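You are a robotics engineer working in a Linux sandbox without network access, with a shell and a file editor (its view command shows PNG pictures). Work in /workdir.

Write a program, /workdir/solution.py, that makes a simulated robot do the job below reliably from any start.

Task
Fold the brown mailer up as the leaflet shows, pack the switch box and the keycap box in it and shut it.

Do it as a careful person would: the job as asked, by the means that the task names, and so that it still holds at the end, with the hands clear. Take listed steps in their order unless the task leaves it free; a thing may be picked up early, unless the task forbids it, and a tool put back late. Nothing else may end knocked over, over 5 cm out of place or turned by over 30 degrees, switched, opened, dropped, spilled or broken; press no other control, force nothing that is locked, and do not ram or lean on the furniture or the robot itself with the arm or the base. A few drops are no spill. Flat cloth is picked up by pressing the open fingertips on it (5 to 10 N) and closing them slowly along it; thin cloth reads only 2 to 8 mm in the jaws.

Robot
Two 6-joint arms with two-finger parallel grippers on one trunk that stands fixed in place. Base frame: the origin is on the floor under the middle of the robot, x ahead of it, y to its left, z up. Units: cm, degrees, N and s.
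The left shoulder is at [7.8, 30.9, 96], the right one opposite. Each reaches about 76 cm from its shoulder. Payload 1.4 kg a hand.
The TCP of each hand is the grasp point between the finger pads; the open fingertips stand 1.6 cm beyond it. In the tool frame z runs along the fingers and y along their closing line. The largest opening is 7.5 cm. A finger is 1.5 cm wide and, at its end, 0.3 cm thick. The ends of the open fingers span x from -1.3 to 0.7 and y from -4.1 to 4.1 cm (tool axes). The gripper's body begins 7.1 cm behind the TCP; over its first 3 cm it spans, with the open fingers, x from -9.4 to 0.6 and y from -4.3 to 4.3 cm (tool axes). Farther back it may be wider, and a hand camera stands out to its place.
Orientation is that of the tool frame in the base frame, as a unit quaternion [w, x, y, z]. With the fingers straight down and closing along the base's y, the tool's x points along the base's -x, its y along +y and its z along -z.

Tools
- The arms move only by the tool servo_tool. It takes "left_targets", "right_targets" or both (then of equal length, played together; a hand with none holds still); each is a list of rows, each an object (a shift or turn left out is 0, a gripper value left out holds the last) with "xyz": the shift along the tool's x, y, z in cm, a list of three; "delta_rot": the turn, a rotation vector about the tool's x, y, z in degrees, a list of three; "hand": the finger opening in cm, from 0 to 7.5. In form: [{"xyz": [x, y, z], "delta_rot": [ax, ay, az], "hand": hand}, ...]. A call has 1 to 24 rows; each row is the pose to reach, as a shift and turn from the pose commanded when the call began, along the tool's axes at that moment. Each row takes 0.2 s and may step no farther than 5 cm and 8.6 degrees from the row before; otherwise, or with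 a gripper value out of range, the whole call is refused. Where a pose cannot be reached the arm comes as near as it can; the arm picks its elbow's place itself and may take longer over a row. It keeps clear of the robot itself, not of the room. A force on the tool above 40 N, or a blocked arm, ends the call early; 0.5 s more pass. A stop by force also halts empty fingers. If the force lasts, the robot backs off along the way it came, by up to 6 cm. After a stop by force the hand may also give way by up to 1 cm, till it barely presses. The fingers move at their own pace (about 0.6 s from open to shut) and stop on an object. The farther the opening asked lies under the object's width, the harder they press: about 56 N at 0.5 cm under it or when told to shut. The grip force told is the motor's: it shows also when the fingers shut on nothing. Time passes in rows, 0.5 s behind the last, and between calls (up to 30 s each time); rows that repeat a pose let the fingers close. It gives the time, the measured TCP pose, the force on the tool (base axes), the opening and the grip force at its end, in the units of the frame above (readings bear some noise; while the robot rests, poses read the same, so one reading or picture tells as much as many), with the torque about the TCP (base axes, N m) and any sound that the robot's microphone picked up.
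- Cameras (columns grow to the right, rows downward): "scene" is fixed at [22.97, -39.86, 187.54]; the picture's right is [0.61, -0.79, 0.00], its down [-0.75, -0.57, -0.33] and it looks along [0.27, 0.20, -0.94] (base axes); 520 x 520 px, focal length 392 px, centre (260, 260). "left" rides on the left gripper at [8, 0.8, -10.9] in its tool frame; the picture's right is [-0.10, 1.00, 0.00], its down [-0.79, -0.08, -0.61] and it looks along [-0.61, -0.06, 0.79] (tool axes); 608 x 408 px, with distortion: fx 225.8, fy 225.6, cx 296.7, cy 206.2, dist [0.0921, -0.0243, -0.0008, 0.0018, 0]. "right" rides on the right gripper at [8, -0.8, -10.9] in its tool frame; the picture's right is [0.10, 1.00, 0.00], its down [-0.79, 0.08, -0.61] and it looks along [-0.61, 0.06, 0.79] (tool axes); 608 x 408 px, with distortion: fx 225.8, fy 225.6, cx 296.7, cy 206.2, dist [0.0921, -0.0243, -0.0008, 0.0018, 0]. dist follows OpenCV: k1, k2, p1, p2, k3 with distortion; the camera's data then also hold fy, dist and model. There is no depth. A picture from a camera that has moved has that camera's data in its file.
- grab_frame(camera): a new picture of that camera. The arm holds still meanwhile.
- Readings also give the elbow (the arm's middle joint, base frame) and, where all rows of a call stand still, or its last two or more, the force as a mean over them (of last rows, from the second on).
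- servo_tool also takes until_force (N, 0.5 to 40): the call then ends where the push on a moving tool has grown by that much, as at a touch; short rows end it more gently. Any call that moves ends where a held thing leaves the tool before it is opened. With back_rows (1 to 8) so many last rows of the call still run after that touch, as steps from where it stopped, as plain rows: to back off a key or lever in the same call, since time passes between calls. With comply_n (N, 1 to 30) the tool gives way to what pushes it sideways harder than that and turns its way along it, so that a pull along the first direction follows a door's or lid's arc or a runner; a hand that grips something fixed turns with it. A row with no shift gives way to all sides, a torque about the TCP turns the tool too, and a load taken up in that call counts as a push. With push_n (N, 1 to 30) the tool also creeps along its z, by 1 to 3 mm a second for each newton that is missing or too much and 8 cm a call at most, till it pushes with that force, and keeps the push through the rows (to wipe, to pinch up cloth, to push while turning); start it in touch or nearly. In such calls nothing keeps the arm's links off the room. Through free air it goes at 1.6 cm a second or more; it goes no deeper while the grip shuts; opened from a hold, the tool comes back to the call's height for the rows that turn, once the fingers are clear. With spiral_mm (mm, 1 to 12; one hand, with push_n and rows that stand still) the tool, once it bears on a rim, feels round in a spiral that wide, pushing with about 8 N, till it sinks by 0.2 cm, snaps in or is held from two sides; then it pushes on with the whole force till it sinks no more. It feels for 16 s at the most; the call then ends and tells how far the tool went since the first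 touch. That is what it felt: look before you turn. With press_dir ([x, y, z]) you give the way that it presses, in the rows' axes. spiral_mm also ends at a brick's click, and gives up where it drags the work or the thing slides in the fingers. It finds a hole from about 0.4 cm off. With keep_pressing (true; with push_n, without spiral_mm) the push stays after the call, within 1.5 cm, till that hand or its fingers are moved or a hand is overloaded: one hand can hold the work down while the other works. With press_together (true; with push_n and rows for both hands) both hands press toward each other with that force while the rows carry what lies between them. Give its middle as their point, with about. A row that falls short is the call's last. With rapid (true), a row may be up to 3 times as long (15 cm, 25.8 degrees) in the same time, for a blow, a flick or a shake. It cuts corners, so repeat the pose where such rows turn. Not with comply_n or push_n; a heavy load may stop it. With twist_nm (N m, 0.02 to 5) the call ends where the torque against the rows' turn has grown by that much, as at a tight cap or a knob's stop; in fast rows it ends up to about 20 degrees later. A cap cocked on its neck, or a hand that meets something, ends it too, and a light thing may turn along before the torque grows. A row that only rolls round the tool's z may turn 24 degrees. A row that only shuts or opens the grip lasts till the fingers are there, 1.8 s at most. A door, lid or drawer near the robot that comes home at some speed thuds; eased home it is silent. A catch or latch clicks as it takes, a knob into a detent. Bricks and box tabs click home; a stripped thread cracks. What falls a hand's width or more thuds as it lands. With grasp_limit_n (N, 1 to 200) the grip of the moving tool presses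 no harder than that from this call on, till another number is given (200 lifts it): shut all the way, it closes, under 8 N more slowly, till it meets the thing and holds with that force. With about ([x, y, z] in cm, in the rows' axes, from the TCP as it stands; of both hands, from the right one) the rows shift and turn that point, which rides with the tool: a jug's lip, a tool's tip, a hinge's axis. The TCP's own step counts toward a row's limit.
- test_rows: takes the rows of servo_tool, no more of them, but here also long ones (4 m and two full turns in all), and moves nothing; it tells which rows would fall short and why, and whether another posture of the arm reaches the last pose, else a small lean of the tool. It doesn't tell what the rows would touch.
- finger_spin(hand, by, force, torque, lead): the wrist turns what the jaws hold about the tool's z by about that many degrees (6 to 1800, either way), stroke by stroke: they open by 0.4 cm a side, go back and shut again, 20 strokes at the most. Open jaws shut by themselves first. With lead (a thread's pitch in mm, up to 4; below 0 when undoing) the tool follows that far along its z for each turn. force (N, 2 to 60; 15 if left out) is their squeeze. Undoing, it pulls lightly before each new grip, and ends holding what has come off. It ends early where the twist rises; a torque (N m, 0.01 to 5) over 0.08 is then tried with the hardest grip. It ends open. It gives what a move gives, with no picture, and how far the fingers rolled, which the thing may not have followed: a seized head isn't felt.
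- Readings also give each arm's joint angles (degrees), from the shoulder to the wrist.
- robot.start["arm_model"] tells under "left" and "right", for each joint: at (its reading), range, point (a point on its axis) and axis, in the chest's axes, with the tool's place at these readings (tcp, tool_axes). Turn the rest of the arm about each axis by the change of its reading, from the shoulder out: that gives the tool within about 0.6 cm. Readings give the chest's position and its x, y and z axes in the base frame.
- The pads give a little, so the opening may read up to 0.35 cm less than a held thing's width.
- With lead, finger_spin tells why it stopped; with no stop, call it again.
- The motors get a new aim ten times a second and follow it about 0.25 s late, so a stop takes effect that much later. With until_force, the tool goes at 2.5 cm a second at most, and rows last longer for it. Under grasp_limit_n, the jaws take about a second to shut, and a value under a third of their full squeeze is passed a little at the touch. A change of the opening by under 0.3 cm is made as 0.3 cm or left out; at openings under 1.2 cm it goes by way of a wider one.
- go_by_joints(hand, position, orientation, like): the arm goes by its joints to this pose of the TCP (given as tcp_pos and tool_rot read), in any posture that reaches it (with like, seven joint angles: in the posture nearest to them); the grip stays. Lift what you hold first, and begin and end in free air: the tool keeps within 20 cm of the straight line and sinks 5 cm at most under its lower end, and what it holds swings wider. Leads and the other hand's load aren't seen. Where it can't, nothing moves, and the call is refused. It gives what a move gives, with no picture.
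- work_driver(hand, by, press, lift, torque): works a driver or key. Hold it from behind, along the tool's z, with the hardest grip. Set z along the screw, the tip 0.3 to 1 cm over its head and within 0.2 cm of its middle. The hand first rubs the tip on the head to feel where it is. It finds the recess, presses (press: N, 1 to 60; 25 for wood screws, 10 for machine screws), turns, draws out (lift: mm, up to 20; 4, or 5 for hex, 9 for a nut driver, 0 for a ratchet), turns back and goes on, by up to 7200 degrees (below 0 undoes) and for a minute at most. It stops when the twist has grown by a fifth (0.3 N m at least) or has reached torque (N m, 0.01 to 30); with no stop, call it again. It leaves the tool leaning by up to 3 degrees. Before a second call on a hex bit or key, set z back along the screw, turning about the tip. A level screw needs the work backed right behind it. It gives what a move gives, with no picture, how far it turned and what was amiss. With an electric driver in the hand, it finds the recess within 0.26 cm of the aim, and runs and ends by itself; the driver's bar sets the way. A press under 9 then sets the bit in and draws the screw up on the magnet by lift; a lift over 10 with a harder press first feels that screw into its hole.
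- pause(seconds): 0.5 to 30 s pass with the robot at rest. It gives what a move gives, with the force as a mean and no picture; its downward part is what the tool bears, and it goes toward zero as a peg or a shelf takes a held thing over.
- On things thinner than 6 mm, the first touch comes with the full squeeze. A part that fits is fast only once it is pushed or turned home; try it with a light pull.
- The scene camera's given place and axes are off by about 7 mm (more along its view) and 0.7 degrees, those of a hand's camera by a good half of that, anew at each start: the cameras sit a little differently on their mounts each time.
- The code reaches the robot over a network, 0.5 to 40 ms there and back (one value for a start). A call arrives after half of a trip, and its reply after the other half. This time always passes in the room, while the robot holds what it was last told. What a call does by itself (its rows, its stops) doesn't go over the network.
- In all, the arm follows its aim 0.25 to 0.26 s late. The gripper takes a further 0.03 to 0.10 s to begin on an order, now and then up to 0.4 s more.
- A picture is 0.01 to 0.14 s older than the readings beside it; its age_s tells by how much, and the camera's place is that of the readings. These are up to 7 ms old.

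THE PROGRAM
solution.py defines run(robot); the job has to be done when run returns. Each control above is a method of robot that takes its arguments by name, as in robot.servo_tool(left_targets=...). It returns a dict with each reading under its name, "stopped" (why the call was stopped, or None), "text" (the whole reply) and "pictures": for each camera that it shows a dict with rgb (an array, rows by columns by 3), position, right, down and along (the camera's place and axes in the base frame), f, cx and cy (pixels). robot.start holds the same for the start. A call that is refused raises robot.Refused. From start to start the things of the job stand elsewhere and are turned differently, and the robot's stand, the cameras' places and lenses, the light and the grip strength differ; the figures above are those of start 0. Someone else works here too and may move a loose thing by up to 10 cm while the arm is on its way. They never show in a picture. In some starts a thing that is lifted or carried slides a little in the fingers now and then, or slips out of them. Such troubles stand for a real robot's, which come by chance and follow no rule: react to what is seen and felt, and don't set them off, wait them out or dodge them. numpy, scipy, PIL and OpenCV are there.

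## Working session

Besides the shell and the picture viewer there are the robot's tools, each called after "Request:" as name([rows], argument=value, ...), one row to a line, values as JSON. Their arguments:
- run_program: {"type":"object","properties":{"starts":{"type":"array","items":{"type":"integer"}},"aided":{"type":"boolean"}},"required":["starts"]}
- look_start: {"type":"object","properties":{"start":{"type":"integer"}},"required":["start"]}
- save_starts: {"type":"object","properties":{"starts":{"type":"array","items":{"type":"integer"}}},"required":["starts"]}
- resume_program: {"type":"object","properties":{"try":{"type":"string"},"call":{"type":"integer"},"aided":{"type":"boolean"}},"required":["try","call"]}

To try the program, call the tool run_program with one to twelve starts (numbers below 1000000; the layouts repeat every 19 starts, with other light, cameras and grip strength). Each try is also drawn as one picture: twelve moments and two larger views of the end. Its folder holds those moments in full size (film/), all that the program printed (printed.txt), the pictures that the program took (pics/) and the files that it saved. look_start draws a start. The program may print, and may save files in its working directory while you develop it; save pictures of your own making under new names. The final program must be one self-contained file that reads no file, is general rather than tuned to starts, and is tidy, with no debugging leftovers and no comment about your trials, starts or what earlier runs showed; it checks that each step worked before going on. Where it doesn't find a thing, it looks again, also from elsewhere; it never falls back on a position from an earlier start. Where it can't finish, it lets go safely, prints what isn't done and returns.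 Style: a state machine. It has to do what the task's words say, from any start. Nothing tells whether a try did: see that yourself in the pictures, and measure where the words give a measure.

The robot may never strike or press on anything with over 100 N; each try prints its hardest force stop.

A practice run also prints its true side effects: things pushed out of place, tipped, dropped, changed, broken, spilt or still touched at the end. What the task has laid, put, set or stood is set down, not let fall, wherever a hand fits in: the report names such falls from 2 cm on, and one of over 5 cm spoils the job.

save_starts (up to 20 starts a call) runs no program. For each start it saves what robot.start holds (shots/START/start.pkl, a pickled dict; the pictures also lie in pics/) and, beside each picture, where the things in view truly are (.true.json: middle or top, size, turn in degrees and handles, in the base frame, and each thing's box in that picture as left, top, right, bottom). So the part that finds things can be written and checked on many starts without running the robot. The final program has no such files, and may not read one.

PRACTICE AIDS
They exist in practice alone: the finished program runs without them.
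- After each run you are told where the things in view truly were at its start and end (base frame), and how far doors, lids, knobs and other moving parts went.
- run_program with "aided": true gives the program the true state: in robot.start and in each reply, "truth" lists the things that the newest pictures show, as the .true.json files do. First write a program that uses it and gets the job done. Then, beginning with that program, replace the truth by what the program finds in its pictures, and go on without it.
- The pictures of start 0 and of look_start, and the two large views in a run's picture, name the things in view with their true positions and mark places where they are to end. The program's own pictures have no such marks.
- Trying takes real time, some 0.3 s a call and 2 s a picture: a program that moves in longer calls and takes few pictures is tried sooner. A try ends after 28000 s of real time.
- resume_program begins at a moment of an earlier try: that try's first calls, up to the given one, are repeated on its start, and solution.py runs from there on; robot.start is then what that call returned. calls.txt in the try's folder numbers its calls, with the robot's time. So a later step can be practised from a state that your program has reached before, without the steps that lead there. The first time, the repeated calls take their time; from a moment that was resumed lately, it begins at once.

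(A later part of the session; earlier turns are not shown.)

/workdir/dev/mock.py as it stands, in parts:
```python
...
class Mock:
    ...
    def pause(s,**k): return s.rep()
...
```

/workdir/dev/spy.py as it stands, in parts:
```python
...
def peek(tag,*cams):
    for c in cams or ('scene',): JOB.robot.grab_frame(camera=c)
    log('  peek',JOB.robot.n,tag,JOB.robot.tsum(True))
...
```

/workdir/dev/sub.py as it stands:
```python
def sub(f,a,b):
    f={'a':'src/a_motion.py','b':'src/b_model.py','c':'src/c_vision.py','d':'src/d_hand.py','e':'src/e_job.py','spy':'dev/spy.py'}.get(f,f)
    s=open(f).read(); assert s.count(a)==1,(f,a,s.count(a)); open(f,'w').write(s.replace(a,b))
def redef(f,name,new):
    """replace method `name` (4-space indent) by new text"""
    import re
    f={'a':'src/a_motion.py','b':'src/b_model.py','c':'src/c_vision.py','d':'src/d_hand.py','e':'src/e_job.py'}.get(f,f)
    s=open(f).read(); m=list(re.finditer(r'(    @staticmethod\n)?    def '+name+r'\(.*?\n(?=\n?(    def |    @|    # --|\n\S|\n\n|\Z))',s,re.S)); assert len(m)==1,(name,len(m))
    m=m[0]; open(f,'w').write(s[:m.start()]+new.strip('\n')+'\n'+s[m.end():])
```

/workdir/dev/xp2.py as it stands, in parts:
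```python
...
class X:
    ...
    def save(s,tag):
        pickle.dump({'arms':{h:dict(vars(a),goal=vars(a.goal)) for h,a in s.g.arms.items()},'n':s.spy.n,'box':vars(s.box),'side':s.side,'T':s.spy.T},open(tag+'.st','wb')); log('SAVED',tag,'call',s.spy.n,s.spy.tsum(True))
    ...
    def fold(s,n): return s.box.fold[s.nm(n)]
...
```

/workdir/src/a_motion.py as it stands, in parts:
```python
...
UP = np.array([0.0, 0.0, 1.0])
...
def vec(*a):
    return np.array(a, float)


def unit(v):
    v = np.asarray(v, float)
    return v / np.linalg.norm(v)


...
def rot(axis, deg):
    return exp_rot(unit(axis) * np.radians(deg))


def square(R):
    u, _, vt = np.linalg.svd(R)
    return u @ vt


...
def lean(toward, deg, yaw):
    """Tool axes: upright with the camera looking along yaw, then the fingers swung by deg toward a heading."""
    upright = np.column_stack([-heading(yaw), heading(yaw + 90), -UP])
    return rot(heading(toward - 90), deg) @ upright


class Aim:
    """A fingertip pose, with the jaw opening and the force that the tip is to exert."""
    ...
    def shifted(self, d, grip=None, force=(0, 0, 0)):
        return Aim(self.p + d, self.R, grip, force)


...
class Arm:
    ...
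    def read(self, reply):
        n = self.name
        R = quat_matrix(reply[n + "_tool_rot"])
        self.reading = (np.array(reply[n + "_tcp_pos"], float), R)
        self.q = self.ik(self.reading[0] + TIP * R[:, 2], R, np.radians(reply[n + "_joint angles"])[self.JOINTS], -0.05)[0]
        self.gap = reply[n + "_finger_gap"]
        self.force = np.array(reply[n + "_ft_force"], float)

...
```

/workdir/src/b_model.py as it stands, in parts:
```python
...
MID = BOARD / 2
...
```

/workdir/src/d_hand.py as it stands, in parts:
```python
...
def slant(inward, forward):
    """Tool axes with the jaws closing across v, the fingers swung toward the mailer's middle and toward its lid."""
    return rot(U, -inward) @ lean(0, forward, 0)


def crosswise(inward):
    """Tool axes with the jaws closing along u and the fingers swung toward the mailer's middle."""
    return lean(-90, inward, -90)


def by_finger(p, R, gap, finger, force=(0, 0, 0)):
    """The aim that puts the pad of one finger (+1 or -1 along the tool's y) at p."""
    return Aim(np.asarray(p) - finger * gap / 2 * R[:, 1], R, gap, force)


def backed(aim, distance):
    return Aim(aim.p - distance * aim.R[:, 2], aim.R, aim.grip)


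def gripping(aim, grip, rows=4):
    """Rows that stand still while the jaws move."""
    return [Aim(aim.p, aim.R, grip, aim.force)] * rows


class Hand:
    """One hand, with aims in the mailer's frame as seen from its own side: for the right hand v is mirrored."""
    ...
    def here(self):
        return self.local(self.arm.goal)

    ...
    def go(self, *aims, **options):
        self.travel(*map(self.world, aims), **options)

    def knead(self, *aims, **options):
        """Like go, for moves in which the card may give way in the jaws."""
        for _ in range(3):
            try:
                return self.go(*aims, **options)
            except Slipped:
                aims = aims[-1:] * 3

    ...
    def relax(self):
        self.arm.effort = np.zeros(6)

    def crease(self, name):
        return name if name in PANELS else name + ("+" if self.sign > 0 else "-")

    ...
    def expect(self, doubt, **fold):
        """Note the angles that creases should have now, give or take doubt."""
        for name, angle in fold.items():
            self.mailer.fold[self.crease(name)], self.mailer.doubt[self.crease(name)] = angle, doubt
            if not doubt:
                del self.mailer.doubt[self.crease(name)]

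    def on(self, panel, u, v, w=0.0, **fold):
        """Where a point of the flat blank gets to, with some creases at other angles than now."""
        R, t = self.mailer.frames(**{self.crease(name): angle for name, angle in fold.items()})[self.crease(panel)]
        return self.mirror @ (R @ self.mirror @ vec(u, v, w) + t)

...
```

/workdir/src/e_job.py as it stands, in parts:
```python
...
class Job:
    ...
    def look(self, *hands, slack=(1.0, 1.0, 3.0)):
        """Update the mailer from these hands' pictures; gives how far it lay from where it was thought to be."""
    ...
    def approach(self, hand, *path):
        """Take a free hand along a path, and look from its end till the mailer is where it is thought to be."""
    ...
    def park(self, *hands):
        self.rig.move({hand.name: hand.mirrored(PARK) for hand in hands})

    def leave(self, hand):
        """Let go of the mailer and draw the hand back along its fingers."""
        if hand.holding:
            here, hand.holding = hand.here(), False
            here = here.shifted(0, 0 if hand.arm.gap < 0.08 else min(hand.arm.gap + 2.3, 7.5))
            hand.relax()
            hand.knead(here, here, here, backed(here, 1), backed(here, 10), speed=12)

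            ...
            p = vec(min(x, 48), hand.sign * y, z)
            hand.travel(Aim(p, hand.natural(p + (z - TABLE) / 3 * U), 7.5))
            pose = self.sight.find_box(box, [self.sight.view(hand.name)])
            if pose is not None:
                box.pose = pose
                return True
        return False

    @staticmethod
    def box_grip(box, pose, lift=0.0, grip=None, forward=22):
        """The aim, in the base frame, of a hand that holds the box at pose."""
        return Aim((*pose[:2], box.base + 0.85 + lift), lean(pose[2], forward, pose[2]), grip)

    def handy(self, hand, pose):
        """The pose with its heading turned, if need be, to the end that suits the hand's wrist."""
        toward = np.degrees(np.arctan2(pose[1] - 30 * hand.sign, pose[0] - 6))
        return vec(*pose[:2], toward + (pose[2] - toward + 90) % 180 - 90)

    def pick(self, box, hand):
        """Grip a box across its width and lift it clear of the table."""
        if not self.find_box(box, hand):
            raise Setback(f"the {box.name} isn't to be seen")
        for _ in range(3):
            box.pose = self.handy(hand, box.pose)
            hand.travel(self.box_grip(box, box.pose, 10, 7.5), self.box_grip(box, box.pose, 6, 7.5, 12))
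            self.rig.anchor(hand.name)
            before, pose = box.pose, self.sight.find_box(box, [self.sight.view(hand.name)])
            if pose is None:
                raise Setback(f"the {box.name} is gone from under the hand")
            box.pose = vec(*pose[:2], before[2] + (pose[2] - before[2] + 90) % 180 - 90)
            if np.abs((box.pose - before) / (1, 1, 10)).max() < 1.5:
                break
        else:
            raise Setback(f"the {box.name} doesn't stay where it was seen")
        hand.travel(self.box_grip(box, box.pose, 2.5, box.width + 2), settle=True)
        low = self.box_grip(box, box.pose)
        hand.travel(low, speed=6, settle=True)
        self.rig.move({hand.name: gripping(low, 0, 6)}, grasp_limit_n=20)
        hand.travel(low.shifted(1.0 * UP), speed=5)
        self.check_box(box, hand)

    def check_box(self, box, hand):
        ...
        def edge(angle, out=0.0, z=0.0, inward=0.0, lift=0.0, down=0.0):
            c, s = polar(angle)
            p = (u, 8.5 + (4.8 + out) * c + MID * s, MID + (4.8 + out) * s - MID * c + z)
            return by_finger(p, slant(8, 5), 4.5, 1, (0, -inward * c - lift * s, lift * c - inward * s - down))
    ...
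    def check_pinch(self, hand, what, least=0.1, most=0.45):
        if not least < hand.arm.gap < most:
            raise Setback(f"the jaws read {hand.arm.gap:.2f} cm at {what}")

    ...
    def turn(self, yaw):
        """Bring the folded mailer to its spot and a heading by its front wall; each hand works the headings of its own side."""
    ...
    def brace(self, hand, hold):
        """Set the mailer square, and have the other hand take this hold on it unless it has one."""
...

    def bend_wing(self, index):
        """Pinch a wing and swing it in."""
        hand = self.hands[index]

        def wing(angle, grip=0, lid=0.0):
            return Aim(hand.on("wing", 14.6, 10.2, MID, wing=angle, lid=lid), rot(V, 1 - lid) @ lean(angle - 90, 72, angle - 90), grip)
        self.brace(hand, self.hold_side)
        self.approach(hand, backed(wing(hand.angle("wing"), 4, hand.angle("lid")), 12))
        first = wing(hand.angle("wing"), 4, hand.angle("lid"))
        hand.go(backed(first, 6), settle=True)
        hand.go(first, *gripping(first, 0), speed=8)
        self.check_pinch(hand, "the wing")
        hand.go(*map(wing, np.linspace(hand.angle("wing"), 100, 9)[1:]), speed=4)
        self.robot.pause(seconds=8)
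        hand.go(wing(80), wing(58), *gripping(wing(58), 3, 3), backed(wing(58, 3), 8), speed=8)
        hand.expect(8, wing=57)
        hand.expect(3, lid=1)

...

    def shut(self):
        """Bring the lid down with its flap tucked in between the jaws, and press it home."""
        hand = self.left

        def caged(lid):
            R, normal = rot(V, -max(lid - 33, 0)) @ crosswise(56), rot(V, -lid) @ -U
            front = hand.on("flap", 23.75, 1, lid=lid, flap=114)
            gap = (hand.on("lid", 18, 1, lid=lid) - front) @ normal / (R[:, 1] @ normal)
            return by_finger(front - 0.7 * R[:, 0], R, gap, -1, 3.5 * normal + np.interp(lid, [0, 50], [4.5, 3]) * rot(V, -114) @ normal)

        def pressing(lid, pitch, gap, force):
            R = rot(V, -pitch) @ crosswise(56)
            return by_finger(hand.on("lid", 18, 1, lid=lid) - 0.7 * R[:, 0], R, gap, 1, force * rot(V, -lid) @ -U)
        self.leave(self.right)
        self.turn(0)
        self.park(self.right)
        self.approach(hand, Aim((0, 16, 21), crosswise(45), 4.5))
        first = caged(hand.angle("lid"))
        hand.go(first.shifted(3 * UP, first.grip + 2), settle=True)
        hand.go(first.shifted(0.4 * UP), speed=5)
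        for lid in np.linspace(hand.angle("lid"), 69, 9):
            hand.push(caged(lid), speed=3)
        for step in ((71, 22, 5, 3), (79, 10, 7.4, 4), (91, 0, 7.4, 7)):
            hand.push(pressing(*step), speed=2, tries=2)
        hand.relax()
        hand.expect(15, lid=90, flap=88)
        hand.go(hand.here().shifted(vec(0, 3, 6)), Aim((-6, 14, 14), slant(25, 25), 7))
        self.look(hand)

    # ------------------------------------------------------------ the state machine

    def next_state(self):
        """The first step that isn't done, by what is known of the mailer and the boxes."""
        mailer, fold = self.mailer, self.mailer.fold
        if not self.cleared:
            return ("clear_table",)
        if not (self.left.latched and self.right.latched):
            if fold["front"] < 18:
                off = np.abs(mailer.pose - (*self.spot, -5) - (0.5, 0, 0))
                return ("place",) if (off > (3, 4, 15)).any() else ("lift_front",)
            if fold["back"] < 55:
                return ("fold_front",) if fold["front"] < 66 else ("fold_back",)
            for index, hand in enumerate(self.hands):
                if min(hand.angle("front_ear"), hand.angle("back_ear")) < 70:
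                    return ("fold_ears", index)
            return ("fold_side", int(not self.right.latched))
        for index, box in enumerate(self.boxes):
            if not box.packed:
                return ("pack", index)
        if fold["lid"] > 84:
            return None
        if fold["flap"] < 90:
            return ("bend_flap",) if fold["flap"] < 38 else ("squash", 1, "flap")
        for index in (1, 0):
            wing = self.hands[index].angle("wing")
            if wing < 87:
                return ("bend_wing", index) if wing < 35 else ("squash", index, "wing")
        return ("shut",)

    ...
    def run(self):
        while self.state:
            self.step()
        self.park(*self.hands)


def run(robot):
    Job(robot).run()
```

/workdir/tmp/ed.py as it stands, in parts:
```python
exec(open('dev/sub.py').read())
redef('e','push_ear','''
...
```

```bash
cd /workdir; dev/lg 1 "look|FAIL|END|call"; dev/tr "approach|park|look|turn|hold_side|leave"
```

```text
#### runs/084_start14
  look 492 l q0.93 d-0.0,-0.1,-0.8| look 531 l q1.04 d0.1,0.1,-0.4
END 533 M46.7,0.1,0 B=91 be+=90 T=104 F=90 fe+=90 i+=101 L=49 o+=90 w+=100 w-=100 swi 46.7,0.4,75.1 key 46.8,-0.2,76.8|
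493 shut:1505   l(4.1,0.6,18.5) e(0.1,0.0,-0.0) g4.75 M47.5,0.1,-1
494 shut:1505   l(4.1,0.6,18.5) e(0.1,-0.0,-0.0) g4.75 M47.5,0.1,-1
495 shut:1506   l(4.0,0.5,15.9) e(0.1,-0.1,0.0) g4.75 M47.5,0.1,-1
496 shut:1508   l(2.9,0.6,14.8) e(-1.0,-0.0,-0.7) g2.78 M47.5,0.1,-1 T=116 L=6
497 shut:1508   l(3.0,0.6,14.8) e(-1.0,0.0,-0.7) g2.78 M47.5,0.1,-1
499 shut:1508   l(2.5,0.6,14.8) e(-0.2,0.0,-0.2) g2.76 M47.5,0.1,-1 L=9
500 shut:1508   l(2.5,0.7,14.8) e(-0.2,0.1,-0.2) g2.76 M47.5,0.1,-1
502 shut:1508   l(2.2,0.6,14.7) e(0.6,0.0,0.4) g2.76 M47.5,0.1,-1
503 shut:1508   l(2.0,0.7,14.7) e(0.5,0.1,0.3) g2.78 M47.5,0.1,-1 L=11
505 shut:1508   l(1.4,0.7,14.2) e(0.8,0.1,0.7) g3.10 M47.3,0.1,-1 L=14
506 shut:1508   l(1.2,0.7,14.1) e(0.6,0.1,0.6) g3.10 M47.3,0.1,-1
508 shut:1508   l(-0.2,0.7,12.7) e(0.1,0.1,0.2) g3.29 M47.5,0.0,-2 L=30
509 shut:1508   l(-0.2,0.6,12.6) e(0.1,0.0,0.1) g3.29 M47.5,0.0,-2
511 shut:1508   l(-1.2,0.6,11.7) e(0.1,0.0,0.1) g3.31 M47.5,0.0,-2 L=39
513 shut:1508   l(-2.0,0.7,10.5) e(0.0,0.0,-0.1) g3.31 M47.5,0.0,-2 L=49
515 shut:1508   l(-2.7,0.6,9.1) e(-0.1,0.0,-0.4) g3.31 M47.5,0.0,-2 L=60
516 shut:1508   l(-2.8,0.7,9.0) e(-0.1,0.1,-0.4) g3.31 M47.5,0.0,-2
518 shut:1508   l(-3.2,0.7,8.0) e(-0.1,0.1,-0.3) g3.31 M47.5,0.0,-2 L=68
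519 shut:1508   l(-3.1,0.8,8.0) e(-0.0,0.2,-0.3) g3.31 M47.5,0.0,-2
521 shut:1510   l(-4.0,0.7,8.0) e(-0.1,0.0,-0.1) g5.02 M47.3,0.0,-1 T=104
523 shut:1510   l(-5.8,0.8,7.0) e(-0.4,0.2,-0.5) g7.42 M46.8,0.0,0 fe-=90 L=80
524 shut:1510   l(-5.9,0.8,7.0) e(-0.5,0.2,-0.5) g7.42 M46.8,0.0,0
525 shut:1510   l(-5.7,0.7,7.2) e(-0.3,0.1,-0.3) g7.42 M46.8,0.0,0
527 shut:1510   l(-4.9,0.8,6.5) e(0.6,0.2,-0.1) g7.42 M46.8,0.0,0 L=87
528 shut:1510   l(-5.3,0.6,6.7) e(0.2,-0.0,0.0) g7.42 M46.8,0.0,0
530 shut:1513   l(-6.0,14.0,14.0) e(0.0,-0.0,-0.0) g7.01 M46.7,0.1,0 L=49
```

```bash
cd /workdir; grep -n "def hold_side" src/e_job.py; sed -n '/def hold_side/,/# ---.*the state machine/p' src/e_job.py | wc -l; cat > tmp/e.py <<'E'
exec(open('dev/sub.py').read())
redef('e','bend_wing','''
    @staticmethod
    def wing_grip(hand, angle, grip=0):
        lid = hand.angle("lid")
        return Aim(hand.on("wing", 14.4, 10.1, MID, wing=angle), rot(V, 1 - lid) @ lean(angle - 90, 74, angle - 90), grip)

    def hold_wing(self, hand):
        """Pinch a wing, coming along it from its edge."""
        self.approach(hand, backed(self.wing_grip(hand, min(hand.angle("wing"), 92), 4), 11))
        grip = self.wing_grip(hand, min(hand.angle("wing"), 92), 4)
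        hand.go(backed(grip, 5), settle=True)
        hand.holding = True
        hand.go(grip, *gripping(grip, 0), speed=8)
        self.check_pinch(hand, "the wing")

    def bend_wing(self, index):
        """Swing a wing in, to break its crease."""
        hand = self.hands[index]
        self.brace(hand, self.hold_side)
        self.hold_wing(hand)
        hand.go(*(self.wing_grip(hand, angle) for angle in np.linspace(hand.angle("wing"), 100, 9)[1:]), speed=4)
        self.robot.pause(seconds=8)
        hand.go(self.wing_grip(hand, 80), self.wing_grip(hand, 58), speed=8)
        self.leave(hand)
        hand.expect(8, wing=57)
''')
redef('e','squash','''
    def squash_wing(self, index):
        """Sweep a bent wing round with one finger and press it flat on the lid, so that it springs back to about square."""
        hand, R = self.hands[index], crosswise(70)

        def sweep(angle, force=0.0):
            p, ahead = (hand.on("wing", 14.8, 10.7, -0.6, wing=a) for a in (angle, angle + 1))
            return by_finger(p, R, 5, -1, force * unit(ahead - p))

        def astride(grip, behind, force=0.0):
            return by_finger(hand.on("wing", 14.8, 10, MID, wing=180) + behind * U, R, grip, 1, -force * V)
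        self.brace(hand, self.hold_side)
        self.approach(hand, sweep(hand.angle("wing")).shifted(vec(0, 8.5, 2), 5))
        start = hand.angle("wing")
        hand.go(sweep(start).shifted(2.5 * V), settle=True)
        for angle in np.linspace(start, 135, 5):
            hand.push(sweep(angle, min(0.5 + (angle - start) / 15, 3.5)))
        hand.go(astride(4, 0.5, 3.5), astride(3, 0.3, 3.5), speed=4)
        hand.relax()
        hand.go(*(astride(grip, 0.1, 3 * min(grip, 1)) for grip in (2, 1, 0.5, 0, 0, 0)))
        self.check_pinch(hand, "the lid and its wing", 0.35, 1.0)
        self.robot.pause(seconds=4)
        hand.knead(*(astride(grip, 0.6) for grip in (1.5, 3, 4.5, 6, 7, 7)))
        hand.go(astride(7, 0.6).shifted(7 * V), astride(7, 0.6).shifted(vec(0, 13, 3)), speed=12)
        hand.expect(4, wing=101)
        self.look(hand)
''')
redef('e','shut','''
    def shut(self):
        """Tuck the flap in between the jaws, bring the lid down so, and press it home."""
        hand, holder = self.right, self.left

        def tucking(angle, force=0.0):
            p = hand.on("flap", 24.7, 1, flap=angle)
            return by_finger(p - 0.7 * crosswise(56)[:, 0], crosswise(56), 5, -1, force * rot(V, -angle) @ -U)

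        def caged(lid):
            R, normal = rot(V, -max(lid - 33, 0)) @ crosswise(56), rot(V, -lid) @ -U
            front = hand.on("flap", 24.2, 1, lid=lid, flap=114)
            gap = (hand.on("lid", 18, 1, lid=lid) - front) @ normal / (R[:, 1] @ normal)
            force = np.interp(lid, [0, 12, 25, 40], [1, 4.5, 4, 2.5]) * normal + 4.5 * rot(V, -114) @ normal
            return by_finger(front - 0.7 * R[:, 0], R, gap, -1, force)

        def pressing(lid, pitch, gap, force):
            R = rot(V, -pitch) @ crosswise(56)
            return by_finger(hand.on("lid", 18, 1, lid=lid) - 0.7 * R[:, 0], R, gap, 1, force * rot(V, -lid) @ -U)
        self.brace(holder, self.hold_side)
        self.hold_wing(holder)
        self.leave(hand)
        self.park(hand)
        self.approach(hand, tucking(hand.angle("flap")).shifted(vec(0, 7, 4), 5))
        start = hand.angle("flap")
        hand.go(tucking(start).shifted(2.5 * UP), settle=True)
        for angle in np.linspace(start, 114, 4):
            hand.push(tucking(angle, min(0.5 + (angle - start) / 14, 4)))
        hand.go(caged(hand.angle("lid")), speed=3)
        self.leave(holder)
        for lid in np.linspace(hand.angle("lid"), 68, 7)[1:]:
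            hand.push(caged(lid), speed=3)
        for step in ((71, 22, 5.5, 2), (79, 10, 7.4, 3), (91, 0, 7.4, 7)):
            hand.push(pressing(*step), speed=2, tries=2)
        self.robot.pause(seconds=10)
        hand.relax()
        hand.expect(15, lid=90, flap=88)
        hand.go(hand.here().shifted(vec(0, 3, 6)), Aim((-6, 14, 14), slant(25, 25), 7))
        self.look(hand)
''')
sub('e','''        if fold["flap"] < 90:
            return ("bend_flap",) if fold["flap"] < 38 else ("squash", 1, "flap")
''','''        if fold["flap"] < 35:
            return ("bend_flap",)
''')
sub('e','''("squash", index, "wing")''','''("squash_wing", index)''')
sub('e','''            self.step()
        self.park(*self.hands)''','''            self.step()
        for hand in self.hands:
            self.leave(hand)
        self.park(*self.hands)''')
E
python3 tmp/e.py; cat > tmp/x.py <<'E'
def XP(J):
    J.state=J.next_state(); s=J.shut
    def shut():
        p=Hand.push
        def push(h,*a,**k): p(h,*a,**k); peek('p')
        Hand.push=push
        s(); peek('end','left','scene'); J.TRIES['shut']=1
    J.shut=shut
    J.run()
E
sed -i 's/    J.shut=shut/    Job.shut=lambda J: shut()/' tmp/x.py
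dev/mk 1 "" runs/083_start14/st382.st tmp/x.py
```

```text
569:    def hold_side(self, hand):
123
```

Request:
resume_program(try="083_start14", call=382, aided=true)

```text
start 14: the program ran to its end; ended at 813 s after 141 calls; force stops 0; side effects: none; picture: runs/085_start14/film.png
truly, at the start (base frame, cm): brown mailer middle [36.1, 0.4, 74.1], turned -77.0 degrees; switch box middle [42.2, 24.4, 74.8], turned -14.0 degrees; brown mailer inside top [36.5, 0.5, 74.3], turned -77.0 degrees; keycap box middle [35.9, -25.5, 74.8], turned -23.0 degrees; brown mailer right front ear middle [30.9, -11.9, 74.1], turned to -0.0 degrees (shut 90.0, open 0.0); brown mailer left inner wall middle [31.9, 18.0, 74.1], turned to -0.0 degrees (shut 90.0, open 0.0); brown mailer left wall top middle [32.6, 15.0, 74.1], turned to -0.0 degrees (shut 90.0, open 0.0); brown mailer left outer wall middle [33.4, 11.8, 74.1], turned to -0.0 degrees (shut 90.0, open 0.0); brown mailer right outer wall middle [38.8, -11.0, 74.1], turned to -0.0 degrees (shut 90.0, open 0.0); brown mailer left back ear middle [41.3, 12.7, 74.1], turned to 0.0 degrees (shut 90.0, open 0.0); brown mailer right wall top middle [39.6, -14.2, 74.1], turned to -0.0 degrees (shut 90.0, open 0.0); brown mailer right inner wall middle [40.3, -17.2, 74.1], turned to -0.0 degrees (shut 90.0, open 0.0); brown mailer front wall middle [28.3, -1.5, 74.1], turned to 0.0 degrees (shut 90.0, open 0.0); brown mailer left front ear middle [25.9, 9.0, 74.1], turned to -0.0 degrees (shut 90.0, open 0.0); brown mailer left lid wing middle [49.3, 13.7, 74.1], turned to 0.0 degrees (shut 90.0, open 0.0); brown mailer right back ear middle [46.3, -8.2, 74.1], turned to 0.0 degrees (shut 90.0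, open 0.0)
truly, at the end (base frame, cm): brown mailer middle [47.6, -0.1, 74.1], turned -94.0 degrees; switch box middle [47.5, 0.1, 75.1], turned -95.0 degrees; brown mailer inside top [48.0, -0.1, 74.3], turned -94.0 degrees; keycap box middle [47.7, -0.5, 76.8], turned 85.0 degrees; folded teal t-shirt middle [46.4, -52.6, 76.9], turned -89.0 degrees; folded black t-shirt middle [48.1, -52.1, 74.9], turned -91.0 degrees; brown mailer right wall top middle [47.0, -8.6, 80.0], turned to 79.3 degrees (shut 90.0, open 0.0); brown mailer right lid wing middle [46.8, -7.4, 81.3], turned to 100.3 degrees (shut 90.0, open 0.0); brown mailer left lid wing middle [47.9, 7.6, 81.2], turned to 92.1 degrees (shut 90.0, open 0.0); brown mailer left wall top middle [48.3, 8.4, 80.0], turned to 78.6 degrees (shut 90.0, open 0.0); brown mailer right outer wall middle [47.0, -8.9, 77.1], turned to 89.6 degrees (shut 90.0, open 0.0); brown mailer left front ear middle [45.4, 8.6, 76.9], turned to 89.5 degrees (shut 90.0, open 0.0); brown mailer right inner wall middle [47.0, -8.2, 77.3], turned to 99.9 degrees (shut 90.0, open 0.0); brown mailer left outer wall middle [48.3, 8.8, 77.1], turned to 89.6 degrees (shut 90.0, open 0.0); brown mailer left inner wall middle [48.2, 8.0, 77.3], turned to 100.5 degrees (shut 90.0, open 0.0); brown mailer tuck flap middle [42.3, 0.3, 85.0], turned to 55.7 degrees (shut 90.0, open 0.0)
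truly, parts that move: brown mailer right front ear turns from 90 (shut) to 0 (open) degrees: -0 at the start, -0 to 89.8 on the way, 89.5 at the end; brown mailer left inner wall turns from 90 (shut) to 0 (open) degrees: -0 at the start, -0 to 100.5 on the way, 100.5 at the end; brown mailer left wall top turns from 90 (shut) to 0 (open) degrees: -0 at the start, -0 to 79 on the way, 78.6 at the end; brown mailer left outer wall turns from 90 (shut) to 0 (open) degrees: -0 at the start, -0 to 89.6 on the way, 89.6 at the end; brown mailer right outer wall turns from 90 (shut) to 0 (open) degrees: -0 at the start, -0 to 90.3 on the way, 89.6 at the end; brown mailer left back ear turns from 90 (shut) to 0 (open) degrees: 0 at the start, 0 to 89.5 on the way, 89.5 at the end; brown mailer right wall top turns from 90 (shut) to 0 (open) degrees: -0 at the start, -0 to 80.4 on the way, 79.3 at the end; brown mailer right inner wall turns from 90 (shut) to 0 (open) degrees: -0 at the start, -0 to 100.5 on the way, 99.9 at the end
```

```bash
cd /workdir; dev/lg 1 "==|look|FAIL|END|call"; dev/tr "approach|park|look|turn|hold_side|_wing:"
```

```text
#### runs/085_start14
== bend_wing 1 call 382 t622 M47.6,-0.1,0 B=90 be+=90 T=51 F=90 fe+=90 i+=100 o+=90 t+=79 t-=80| look 385 r q0.97 d-0.2,0.0,0.4
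== squash_wing 1 call 394 t647 M47.5,0.0,1 B=90 T=51 F=90 fe+=90 i+=100 i-=99 o+=90 o-=90 w-=58| look 397 r q0.92 d-0.2,0.1,-1.1 w+5/-1| look 415 r q0.91 d-0.2,-0.0,-0.0
== bend_wing 0 call 415 t672 M47.4,0.0,0 B=90 T=51 F=90 fe+=90 i+=100 i-=99 o+=90 o-=90 w-=101| look 420 r q1.00 d-0.1,0.1,-0.2| look 426 l q0.98 d-0.2,0.0,-0.4
== squash_wing 0 call 433 t714 M47.5,0.3,0 B=90 T=51 F=90 fe+=90 fe-=90 i+=100 i-=100 o+=90 o-=90 w+=58 w-=101| look 436 l q0.95 d0.1,0.3,-0.8| look 456 l q0.97 d-0.2,0.2,-1.4
== shut call 456 t740 M47.7,0.0,0 B=90 T=50 F=90 fe+=90 fe-=90 i+=100 i-=100 o+=90 o-=90 w+=101 w-=100| look 459 l q0.95 d-0.0,0.0,-2.0| look 469 r q0.93 d0.1,0.2,1.5 w+102/92!| look 520 r q1.03 d0.2,-0.1,-0.1
== shut call 522 t810 M47.6,-0.1,-4 T=56 F=91 fe+=90 i+=100 i-=100 L=52 o+=90 o-=90 w+=92 w-=100
END 523 M47.6,-0.1,-4 fe+=90 i+=100 i-=100 o+=90 o-=90 w+=92 w-=100 swi 47.5,0.1,75.1 key 47.7,-0.5,76.8|
394 leave:897   r(-4.8,14.2,12.0) e(-0.1,0.1,-0.5) g2.52 M47.5,0.0,1
416 leave:897   l(5.6,15.8,12.0) e(0.0,0.1,-0.1) g2.52 M47.4,0.0,0
433 leave:897   l(-4.9,14.0,12.2) e(-0.1,-0.1,-0.2) g2.52 M47.5,0.3,0
465 leave:897   r(-9.5,8.8,10.9) e(0.2,0.1,0.0) g3.17 M47.5,0.0,-2
470 shut:1517   r(4.9,0.5,21.8) e(-0.1,-0.1,0.2) g4.99 M47.6,0.0,-2
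471 shut:1517   r(4.9,0.5,21.4) e(-0.1,-0.1,-0.2) g4.99 M47.6,0.0,-2
472 shut:1517   r(5.1,0.7,21.6) e(0.1,0.1,-0.0) g4.99 M47.6,0.0,-2
473 shut:1517   r(5.0,0.5,21.9) e(0.1,-0.1,0.3) g4.99 M47.6,0.0,-2
474 shut:1519   r(4.8,0.4,18.8) e(-0.1,-0.2,-0.3) g4.99 M47.6,0.0,-2 T=57
475 shut:1519   r(4.9,0.5,18.9) e(-0.1,-0.1,-0.2) g4.99 M47.6,0.0,-2
477 shut:1519   r(4.1,0.8,18.1) e(-0.1,0.2,0.2) g4.99 M47.6,0.0,-2 T=72
478 shut:1519   r(4.1,0.8,18.0) e(-0.1,0.2,0.1) g4.99 M47.6,0.0,-2
480 shut:1519   r(4.2,0.6,16.8) e(0.2,-0.0,0.3) g4.99 M47.6,0.0,-2 T=90
481 shut:1519   r(4.0,0.4,16.8) e(0.0,-0.2,0.3) g4.99 M47.6,0.0,-2
483 shut:1519   r(5.2,0.2,16.7) e(1.0,-0.4,1.6) g4.99 M47.6,0.0,-2
484 shut:1519   r(5.0,0.2,16.5) e(0.8,-0.4,1.4) g4.99 M47.6,0.0,-2
486 shut:1520   r(3.9,0.2,16.6) e(0.2,-0.4,1.3) g3.19 M47.6,0.0,-2
487 leave:897   l(-6.4,7.3,12.5) e(0.0,0.0,-0.1) g2.52 M48.0,0.2,-5 T=102 L=5
488 shut:1523   r(0.3,0.4,13.6) e(-1.8,-0.2,-0.9) g3.26 M48.0,0.2,-5 T=108 L=25
489 shut:1523   r(0.6,0.8,13.7) e(-1.5,0.1,-0.9) g3.24 M48.0,0.2,-5
491 shut:1523   r(0.3,0.8,13.1) e(-0.4,0.2,-0.4) g3.38 M48.0,0.2,-5 T=113 L=27
492 shut:1523   r(0.3,0.8,13.0) e(-0.5,0.1,-0.4) g3.41 M48.0,0.2,-5
494 shut:1523   r(0.4,0.9,12.3) e(0.7,0.3,0.1) g3.84 M48.4,0.1,-5 T=116 L=30
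495 shut:1523   r(0.2,0.7,12.3) e(0.6,0.1,0.1) g3.84 M48.4,0.1,-5
497 shut:1523   r(-0.4,0.8,11.2) e(1.0,0.2,0.2) g3.84 M48.8,0.0,-5 L=42
498 shut:1523   r(-0.6,0.8,11.1) e(0.8,0.2,0.1) g3.82 M49.3,-0.1,-5 T=108 L=47
500 shut:1523   r(-1.4,0.8,9.8) e(0.8,0.2,0.2) g3.82 M49.3,-0.1,-5 L=57
501 shut:1523   r(-1.8,0.8,9.8) e(0.5,0.2,0.2) g3.79 M49.2,-0.2,-4 T=105
503 shut:1523   r(-1.8,0.6,9.3) e(1.0,-0.0,1.2) g3.79 M49.2,-0.2,-4 L=59
504 shut:1523   r(-1.9,0.5,9.3) e(0.9,-0.1,1.2) g3.79 M49.2,-0.2,-4
506 shut:1525   r(-5.9,0.6,6.8) e(-1.7,0.0,-1.2) g5.52 M47.6,0.0,-4 T=67 L=83
507 shut:1525   r(-5.4,0.7,7.1) e(-1.3,0.1,-0.8) g5.50 M47.6,0.0,-4 L=80
508 shut:1525   r(-4.6,0.7,7.6) e(-0.5,0.1,-0.3) g5.52 M47.6,0.0,-4 L=74
510 shut:1525   r(-4.9,0.7,7.3) e(0.5,0.1,-0.2) g7.42 M47.6,0.0,-4 L=77
511 shut:1525   r(-5.5,0.7,7.2) e(-0.1,0.1,-0.3) g7.42 M47.6,0.0,-4 L=80
512 shut:1525   r(-5.5,0.7,7.3) e(-0.1,0.1,-0.2) g7.42 M47.6,0.0,-4
514 shut:1525   r(-4.6,0.6,6.9) e(0.9,0.0,0.3) g7.42 M47.6,0.0,-4 T=60 L=84
515 shut:1525   r(-5.0,0.3,7.0) e(0.5,-0.3,0.4) g7.42 M47.6,0.0,-4
516 shut:1525   r(-5.3,0.3,7.0) e(0.2,-0.3,0.3) g7.42 M47.6,0.0,-4 T=56
518 shut:1526 paus  M47.6,0.0,-4
519 shut:1529   r(-6.0,14.0,14.0) e(0.0,-0.0,0.0) g7.01 M47.6,0.0,-4 L=52
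```

```bash
cd /workdir; cat dev/see; cat dev/hand.py | head -40; ls runs/085_start14/pics | grep png | tr '\n' ' '; grep -n "grab" runs/085_start14/calls.txt | awk '$1+0>456' | awk '{print $2}' | tr '\n' ' '; grep -E "^4(5[7-9]|6[0-9])" runs/085_start14/trace.txt
```

```text
#!/bin/bash
cd /workdir; R=$(ls -d runs/* | tail -1); cut -c1-220 $R/log.txt | tail -${3:-60}; python3 dev/mont.py ${2:-3} ${4:-1} $(ls $R/pics/*.png | grep -v 000_ | tail -${1:-6})
import numpy as np
from scipy.spatial import cKDTree
def _grid(f,na,nb):
    a,b=np.meshgrid(np.linspace(0,1,na),np.linspace(0,1,nb)); return np.stack(f(a.ravel(),b.ravel()),-1)
H=[0,2.5,4,5.2,6.3,7,8]; XL=[-.5,-2.7,-4,-5,-7,-9.4,-9.4]; TH=[.3,.7,1.1,1.7,2.3,2.5,2.5]
def _finger():
    P=[]
    for h in np.arange(0,8.01,.4):
        xl,t=np.interp(h,H,XL),np.interp(h,H,TH)
        for x in np.linspace(xl,.6,int((.6-xl)/.5)+2):
            for y in np.linspace(0,t,int(t/.8)+2): P.append((x,y,-h))
    return np.array(P)
def _box(lo,hi,s=.7):
    G=np.stack(np.meshgrid(*[np.linspace(a,b,int((b-a)/s)+2) for a,b in zip(lo,hi)]),-1).reshape(-1,3)
    return G[((G==lo)|(G==hi)).any(1)]
def cyl(a,b,r):
    d=(b-a)/np.linalg.norm(b-a); e=np.cross(d,(.3,.5,.81)); e/=np.linalg.norm(e); f=np.cross(d,e)
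    t,w=np.meshgrid(np.linspace(0,1,int(np.linalg.norm(b-a)/.9)+2),np.linspace(0,6.283,20)); t,w=t.ravel()[:,None],w.ravel()[:,None]
    return a+t*(b-a)+r*(np.cos(w)*e+np.sin(w)*f)
FING=_finger()
BODY=np.vstack([_box((-9.6,-4.6,-10.5),(.6,4.6,-8)),_box((-9.6,-1.5,-12.5),(-7.3,1.5,-10.5)),cyl(np.array([-4.45,0,-10.5]),np.array([-4.45,0,-24]),2.9)])
def cam(s): return np.vstack([_box((-1.6,-.5+.4*s,-13.5),(7,.5+.4*s,-12.5)),_box((6.4,-1.2+.8*s,-14.2),(9.4,1.2+.8*s,-11.2))])
def handpts(name,p,R,g):
    L=np.vstack([FING+(0,g/2,0),FING*(1,-1,1)-(0,g/2,0),BODY,cam(1 if name=='left' else -1)])
    return L@R.T+p
def gap(A,B): return cKDTree(A).query(B,distance_upper_bound=12)[0].min()
441_right.png 454_right.png 473_right.png 478_right.png 484_left.png 495_left.png 516_left.png 519_left.png 529_right.png 536_scene.png 539_scene.png 542_scene.png 545_scene.png 550_scene.png 553_scene.png 556_scene.png 559_scene.png 562_scene.png 565_scene.png 569_scene.png 573_scene.png 577_scene.png 580_right.png 581_left.png 582_scene.png 744.3 759.4 765.0 766.7 768.4 770.0 775.1 777.5 779.4 781.8 784.2 786.2 789.2 792.1 794.7 809.6 809.9 809.9 457 approach:881   l(-7.5,7.2,12.6) e(0.1,-0.1,-0.1) g4.03 M47.7,0.0,0
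458 approach:882 go_b  M47.7,0.0,0
459 look:863 grab  M47.7,0.0,0
460 hold_wing:1434   l(-1.6,7.4,11.3) e(0.2,-0.1,0.3) g4.03 M47.7,0.0,0
461 hold_wing:1434   l(-1.9,7.5,10.8) e(-0.1,-0.0,-0.2) g4.03 M47.7,0.0,0
462 hold_wing:1434   l(-1.9,7.6,10.9) e(-0.1,0.1,-0.1) g4.03 M47.7,0.0,0
463 hold_wing:1434   l(-1.7,7.6,11.1) e(0.1,0.1,0.1) g4.03 M47.7,0.0,0
464 hold_wing:1436   l(3.1,7.7,9.7) e(0.1,0.0,0.2) g0.22 M47.7,-0.1,0 w+=90
465 leave:897   r(-9.5,8.8,10.9) e(0.2,0.1,0.0) g3.17 M47.5,0.0,-2
466 park:889   r(-12.2,35.4,21.9) e(-0.1,-0.0,-0.1) g7.49 M47.5,0.0,-2 w+=92
467 approach:881   r(5.2,7.7,23.1) e(-0.1,0.1,-0.0) g4.99 M47.5,0.0,-2
468 approach:882 go_b  M47.6,0.0,-2
469 look:863 grab  M47.6,0.0,-2
```

```bash
cd /workdir; python3 - <<'E'
from PIL import Image
fs=['542','545','550','559','562','565']
W=Image.new('RGB',(1560,1040))
for i,f in enumerate(fs):
    im=Image.open(f'runs/085_start14/pics/{f}_scene.png').crop((110,130,260,280)).resize((520,520),Image.LANCZOS); W.paste(im,(i%3*520,i//3*520))
W.save('tmp/a.png')
E
```

```text
(no output)
```

View /workdir/tmp/a.png

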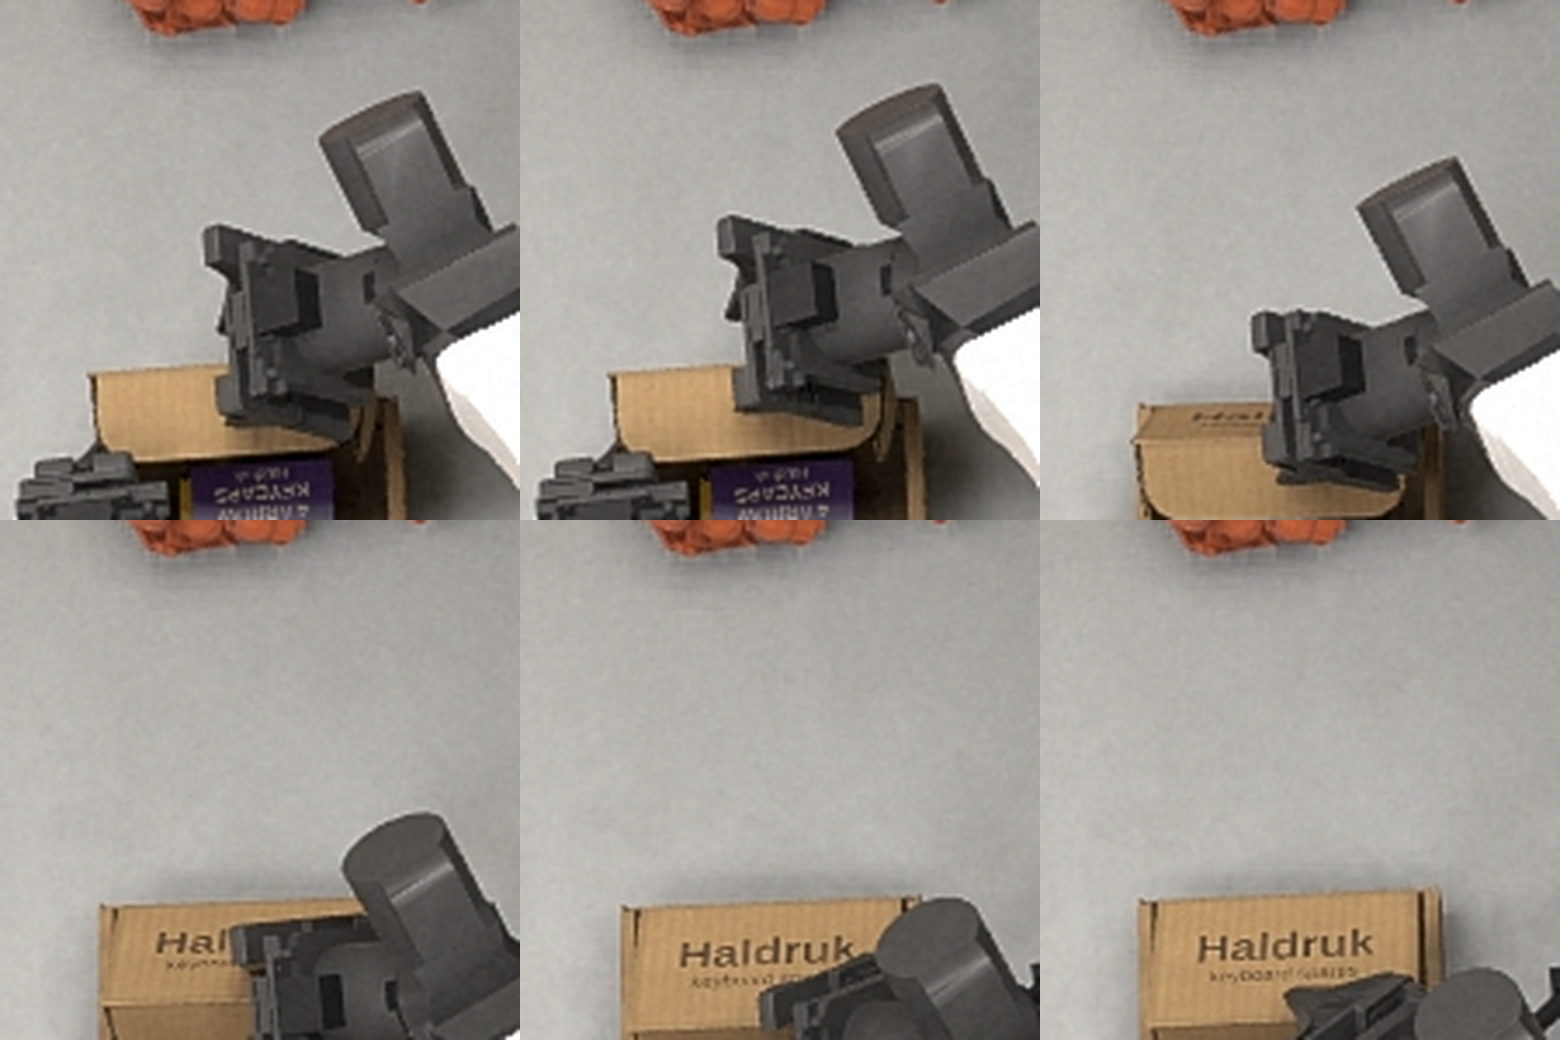

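```bash
cd /workdir; cat > tmp/e.py <<'E'
exec(open('dev/sub.py').read())
redef('e','shut','''
    @staticmethod
    def tucking(hand, angle, force=0.0):
        """The aim of a hand whose nearer finger bears on the flap, with the other one behind the lid."""
        R = crosswise(56)
        return by_finger(hand.on("flap", 24.7, 1, flap=angle) - 0.7 * R[:, 0], R, 5, -1, force * rot(V, -angle) @ -U)

    def tuck(self, hand, most):
        """Push the flap down to past square."""
        self.approach(hand, self.tucking(hand, hand.angle("flap")).shifted(vec(0, 7, 4), 5))
        start = hand.angle("flap")
        hand.go(self.tucking(hand, start).shifted(2.5 * UP), settle=True)
        for angle in np.linspace(start, most, 4):
            hand.push(self.tucking(hand, angle, min(0.5 + (angle - start) / 14, 4)))

    def set_flap(self):
        """Hold the flap well over for a while, so that it gives more easily when the lid is shut."""
        hand = self.right
        self.brace(hand, self.hold_lid)
        self.tuck(hand, 120)
        self.robot.pause(seconds=12)
        hand.relax()
        hand.go(self.tucking(hand, 90), self.tucking(hand, 60), self.tucking(hand, 60).shifted(vec(0, 7, 4)), speed=10)
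        hand.expect(5, flap=70)
        self.look(hand)

    def shut(self):
        """Tuck the flap in between the jaws, bring the lid down so, and press it home."""
        hand = self.left

        def caged(lid):
            R, normal = rot(V, -max(lid - 33, 0)) @ crosswise(56), rot(V, -lid) @ -U
            front = hand.on("flap", 24.2, 1, lid=lid, flap=114)
            gap = (hand.on("lid", 17.8, 1, lid=lid) - front) @ normal / (R[:, 1] @ normal)
            force = np.interp(lid, [0, 12, 25, 40], [2, 4.5, 4, 3]) * normal + np.interp(lid, [10, 40], [4.5, 2.7]) * rot(V, -114) @ normal
            return by_finger(front - 0.7 * R[:, 0], R, gap - 0.15, -1, force)

        def pressing(lid, pitch, gap, force):
            R = rot(V, -pitch) @ crosswise(56)
            return by_finger(hand.on("lid", 17.8, 1, lid=lid) - 0.7 * R[:, 0], R, gap, 1, force * rot(V, -lid) @ -U)
        self.leave(self.right)
        self.turn(0)
        self.park(self.right)
        self.tuck(hand, 114)
        for lid in np.linspace(hand.angle("lid"), 68, 8):
            hand.push(caged(lid), speed=3)
        for step in ((71, 22, 5.5, 2), (79, 10, 7.4, 3), (91, 0, 7.4, 7)):
            hand.push(pressing(*step), speed=2, tries=2)
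        self.robot.pause(seconds=10)
        hand.relax()
        hand.expect(15, lid=90, flap=88)
        hand.go(hand.here().shifted(vec(0, 3, 6)), Aim((-6, 14, 14), slant(25, 25), 7))
        self.look(hand)
''')
sub('e','''        if fold["flap"] < 35:
            return ("bend_flap",)
''','''        if fold["flap"] < 62 and max(fold["wing+"], fold["wing-"]) < 35:
            return ("bend_flap",) if fold["flap"] < 35 else ("set_flap",)
''')
E
python3 tmp/e.py; sed -i 's/J.state=J.next_state(); s=J.shut/J.state=("set_flap",); s=J.shut/' tmp/x.py
dev/mk 1 "" runs/083_start14/st382.st tmp/x.py
```

```text
(no output)
```

Request:
resume_program(try="083_start14", call=382, aided=true)

```text
start 14: the program ran to its end; ended at 818 s after 143 calls; force stops 0; side effects: none; picture: runs/086_start14/film.png
truly, at the start (base frame, cm): brown mailer middle [36.1, 0.4, 74.1], turned -77.0 degrees; switch box middle [42.2, 24.4, 74.8], turned -14.0 degrees; brown mailer inside top [36.5, 0.5, 74.3], turned -77.0 degrees; keycap box middle [35.9, -25.5, 74.8], turned -23.0 degrees; brown mailer right front ear middle [30.9, -11.9, 74.1], turned to -0.0 degrees (shut 90.0, open 0.0); brown mailer left inner wall middle [31.9, 18.0, 74.1], turned to -0.0 degrees (shut 90.0, open 0.0); brown mailer left wall top middle [32.6, 15.0, 74.1], turned to -0.0 degrees (shut 90.0, open 0.0); brown mailer left outer wall middle [33.4, 11.8, 74.1], turned to -0.0 degrees (shut 90.0, open 0.0); brown mailer right outer wall middle [38.8, -11.0, 74.1], turned to -0.0 degrees (shut 90.0, open 0.0); brown mailer left back ear middle [41.3, 12.7, 74.1], turned to 0.0 degrees (shut 90.0, open 0.0); brown mailer right wall top middle [39.6, -14.2, 74.1], turned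 to -0.0 degrees (shut 90.0, open 0.0); brown mailer right inner wall middle [40.3, -17.2, 74.1], turned to -0.0 degrees (shut 90.0, open 0.0); brown mailer front wall middle [28.3, -1.5, 74.1], turned to 0.0 degrees (shut 90.0, open 0.0); brown mailer left front ear middle [25.9, 9.0, 74.1], turned to -0.0 degrees (shut 90.0, open 0.0); brown mailer left lid wing middle [49.3, 13.7, 74.1], turned to 0.0 degrees (shut 90.0, open 0.0); brown mailer right back ear middle [46.3, -8.2, 74.1], turned to 0.0 degrees (shut 90.0, open 0.0)
truly, at the end (base frame, cm): brown mailer middle [47.6, 0.0, 74.1], turned -93.0 degrees; folded teal t-shirt middle [46.4, -52.6, 76.9], turned -89.0 degrees; folded black t-shirt middle [48.1, -52.1, 74.9], turned -91.0 degrees; cleaning caddy middle [43.3, 52.8, 75.2], turned -90.0 degrees; brown mailer right wall top middle [47.2, -8.5, 80.0], turned to 79.4 degrees (shut 90.0, open 0.0); brown mailer left wall top middle [48.0, 8.5, 80.0], turned to 78.7 degrees (shut 90.0, open 0.0); brown mailer left front ear middle [45.1, 8.6, 76.9], turned to 89.4 degrees (shut 90.0, open 0.0); brown mailer right outer wall middle [47.2, -8.9, 77.1], turned to 89.6 degrees (shut 90.0, open 0.0); brown mailer right inner wall middle [47.2, -8.1, 77.3], turned to 99.7 degrees (shut 90.0, open 0.0); brown mailer left outer wall middle [48.0, 8.8, 77.1], turned to 89.6 degrees (shut 90.0, open 0.0); brown mailer left inner wall middle [48.0, 8.1, 77.3], turned to 100.5 degrees (shut 90.0, open 0.0); brown mailer left lid wing middle [48.0, 7.3, 77.6], turned to 100.6 degrees (shut 90.0, open 0.0); brown mailer front wall middle [42.4, 0.2, 77.0], turned to 89.2 degrees (shut 90.0, open 0.0); brown mailer lid middle [47.6, 0.0, 79.7], turned to 91.4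 degrees (shut 90.0, open 0.0); brown mailer tuck flap middle [42.7, 0.2, 76.9], turned to 88.2 degrees (shut 90.0, open 0.0); brown mailer back wall middle [52.7, -0.2, 77.1], turned to 91.3 degrees (shut 90.0, open 0.0)
truly, parts that move: brown mailer right front ear turns from 90 (shut) to 0 (open) degrees: -0 at the start, -0 to 89.8 on the way, 89.4 at the end; brown mailer left inner wall turns from 90 (shut) to 0 (open) degrees: -0 at the start, -0 to 100.5 on the way, 100.5 at the end; brown mailer left wall top turns from 90 (shut) to 0 (open) degrees: -0 at the start, -0 to 78.9 on the way, 78.7 at the end; brown mailer left outer wall turns from 90 (shut) to 0 (open) degrees: -0 at the start, -0 to 89.6 on the way, 89.6 at the end; brown mailer right outer wall turns from 90 (shut) to 0 (open) degrees: -0 at the start, -0 to 90.3 on the way, 89.6 at the end; brown mailer left back ear turns from 90 (shut) to 0 (open) degrees: 0 at the start, 0 to 89.5 on the way, 89.5 at the end; brown mailer right wall top turns from 90 (shut) to 0 (open) degrees: -0 at the start, -0 to 80.4 on the way, 79.4 at the end; brown mailer right inner wall turns from 90 (shut) to 0 (open) degrees: -0 at the start, -0 to 100.4 on the way, 99.7 at the end
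```

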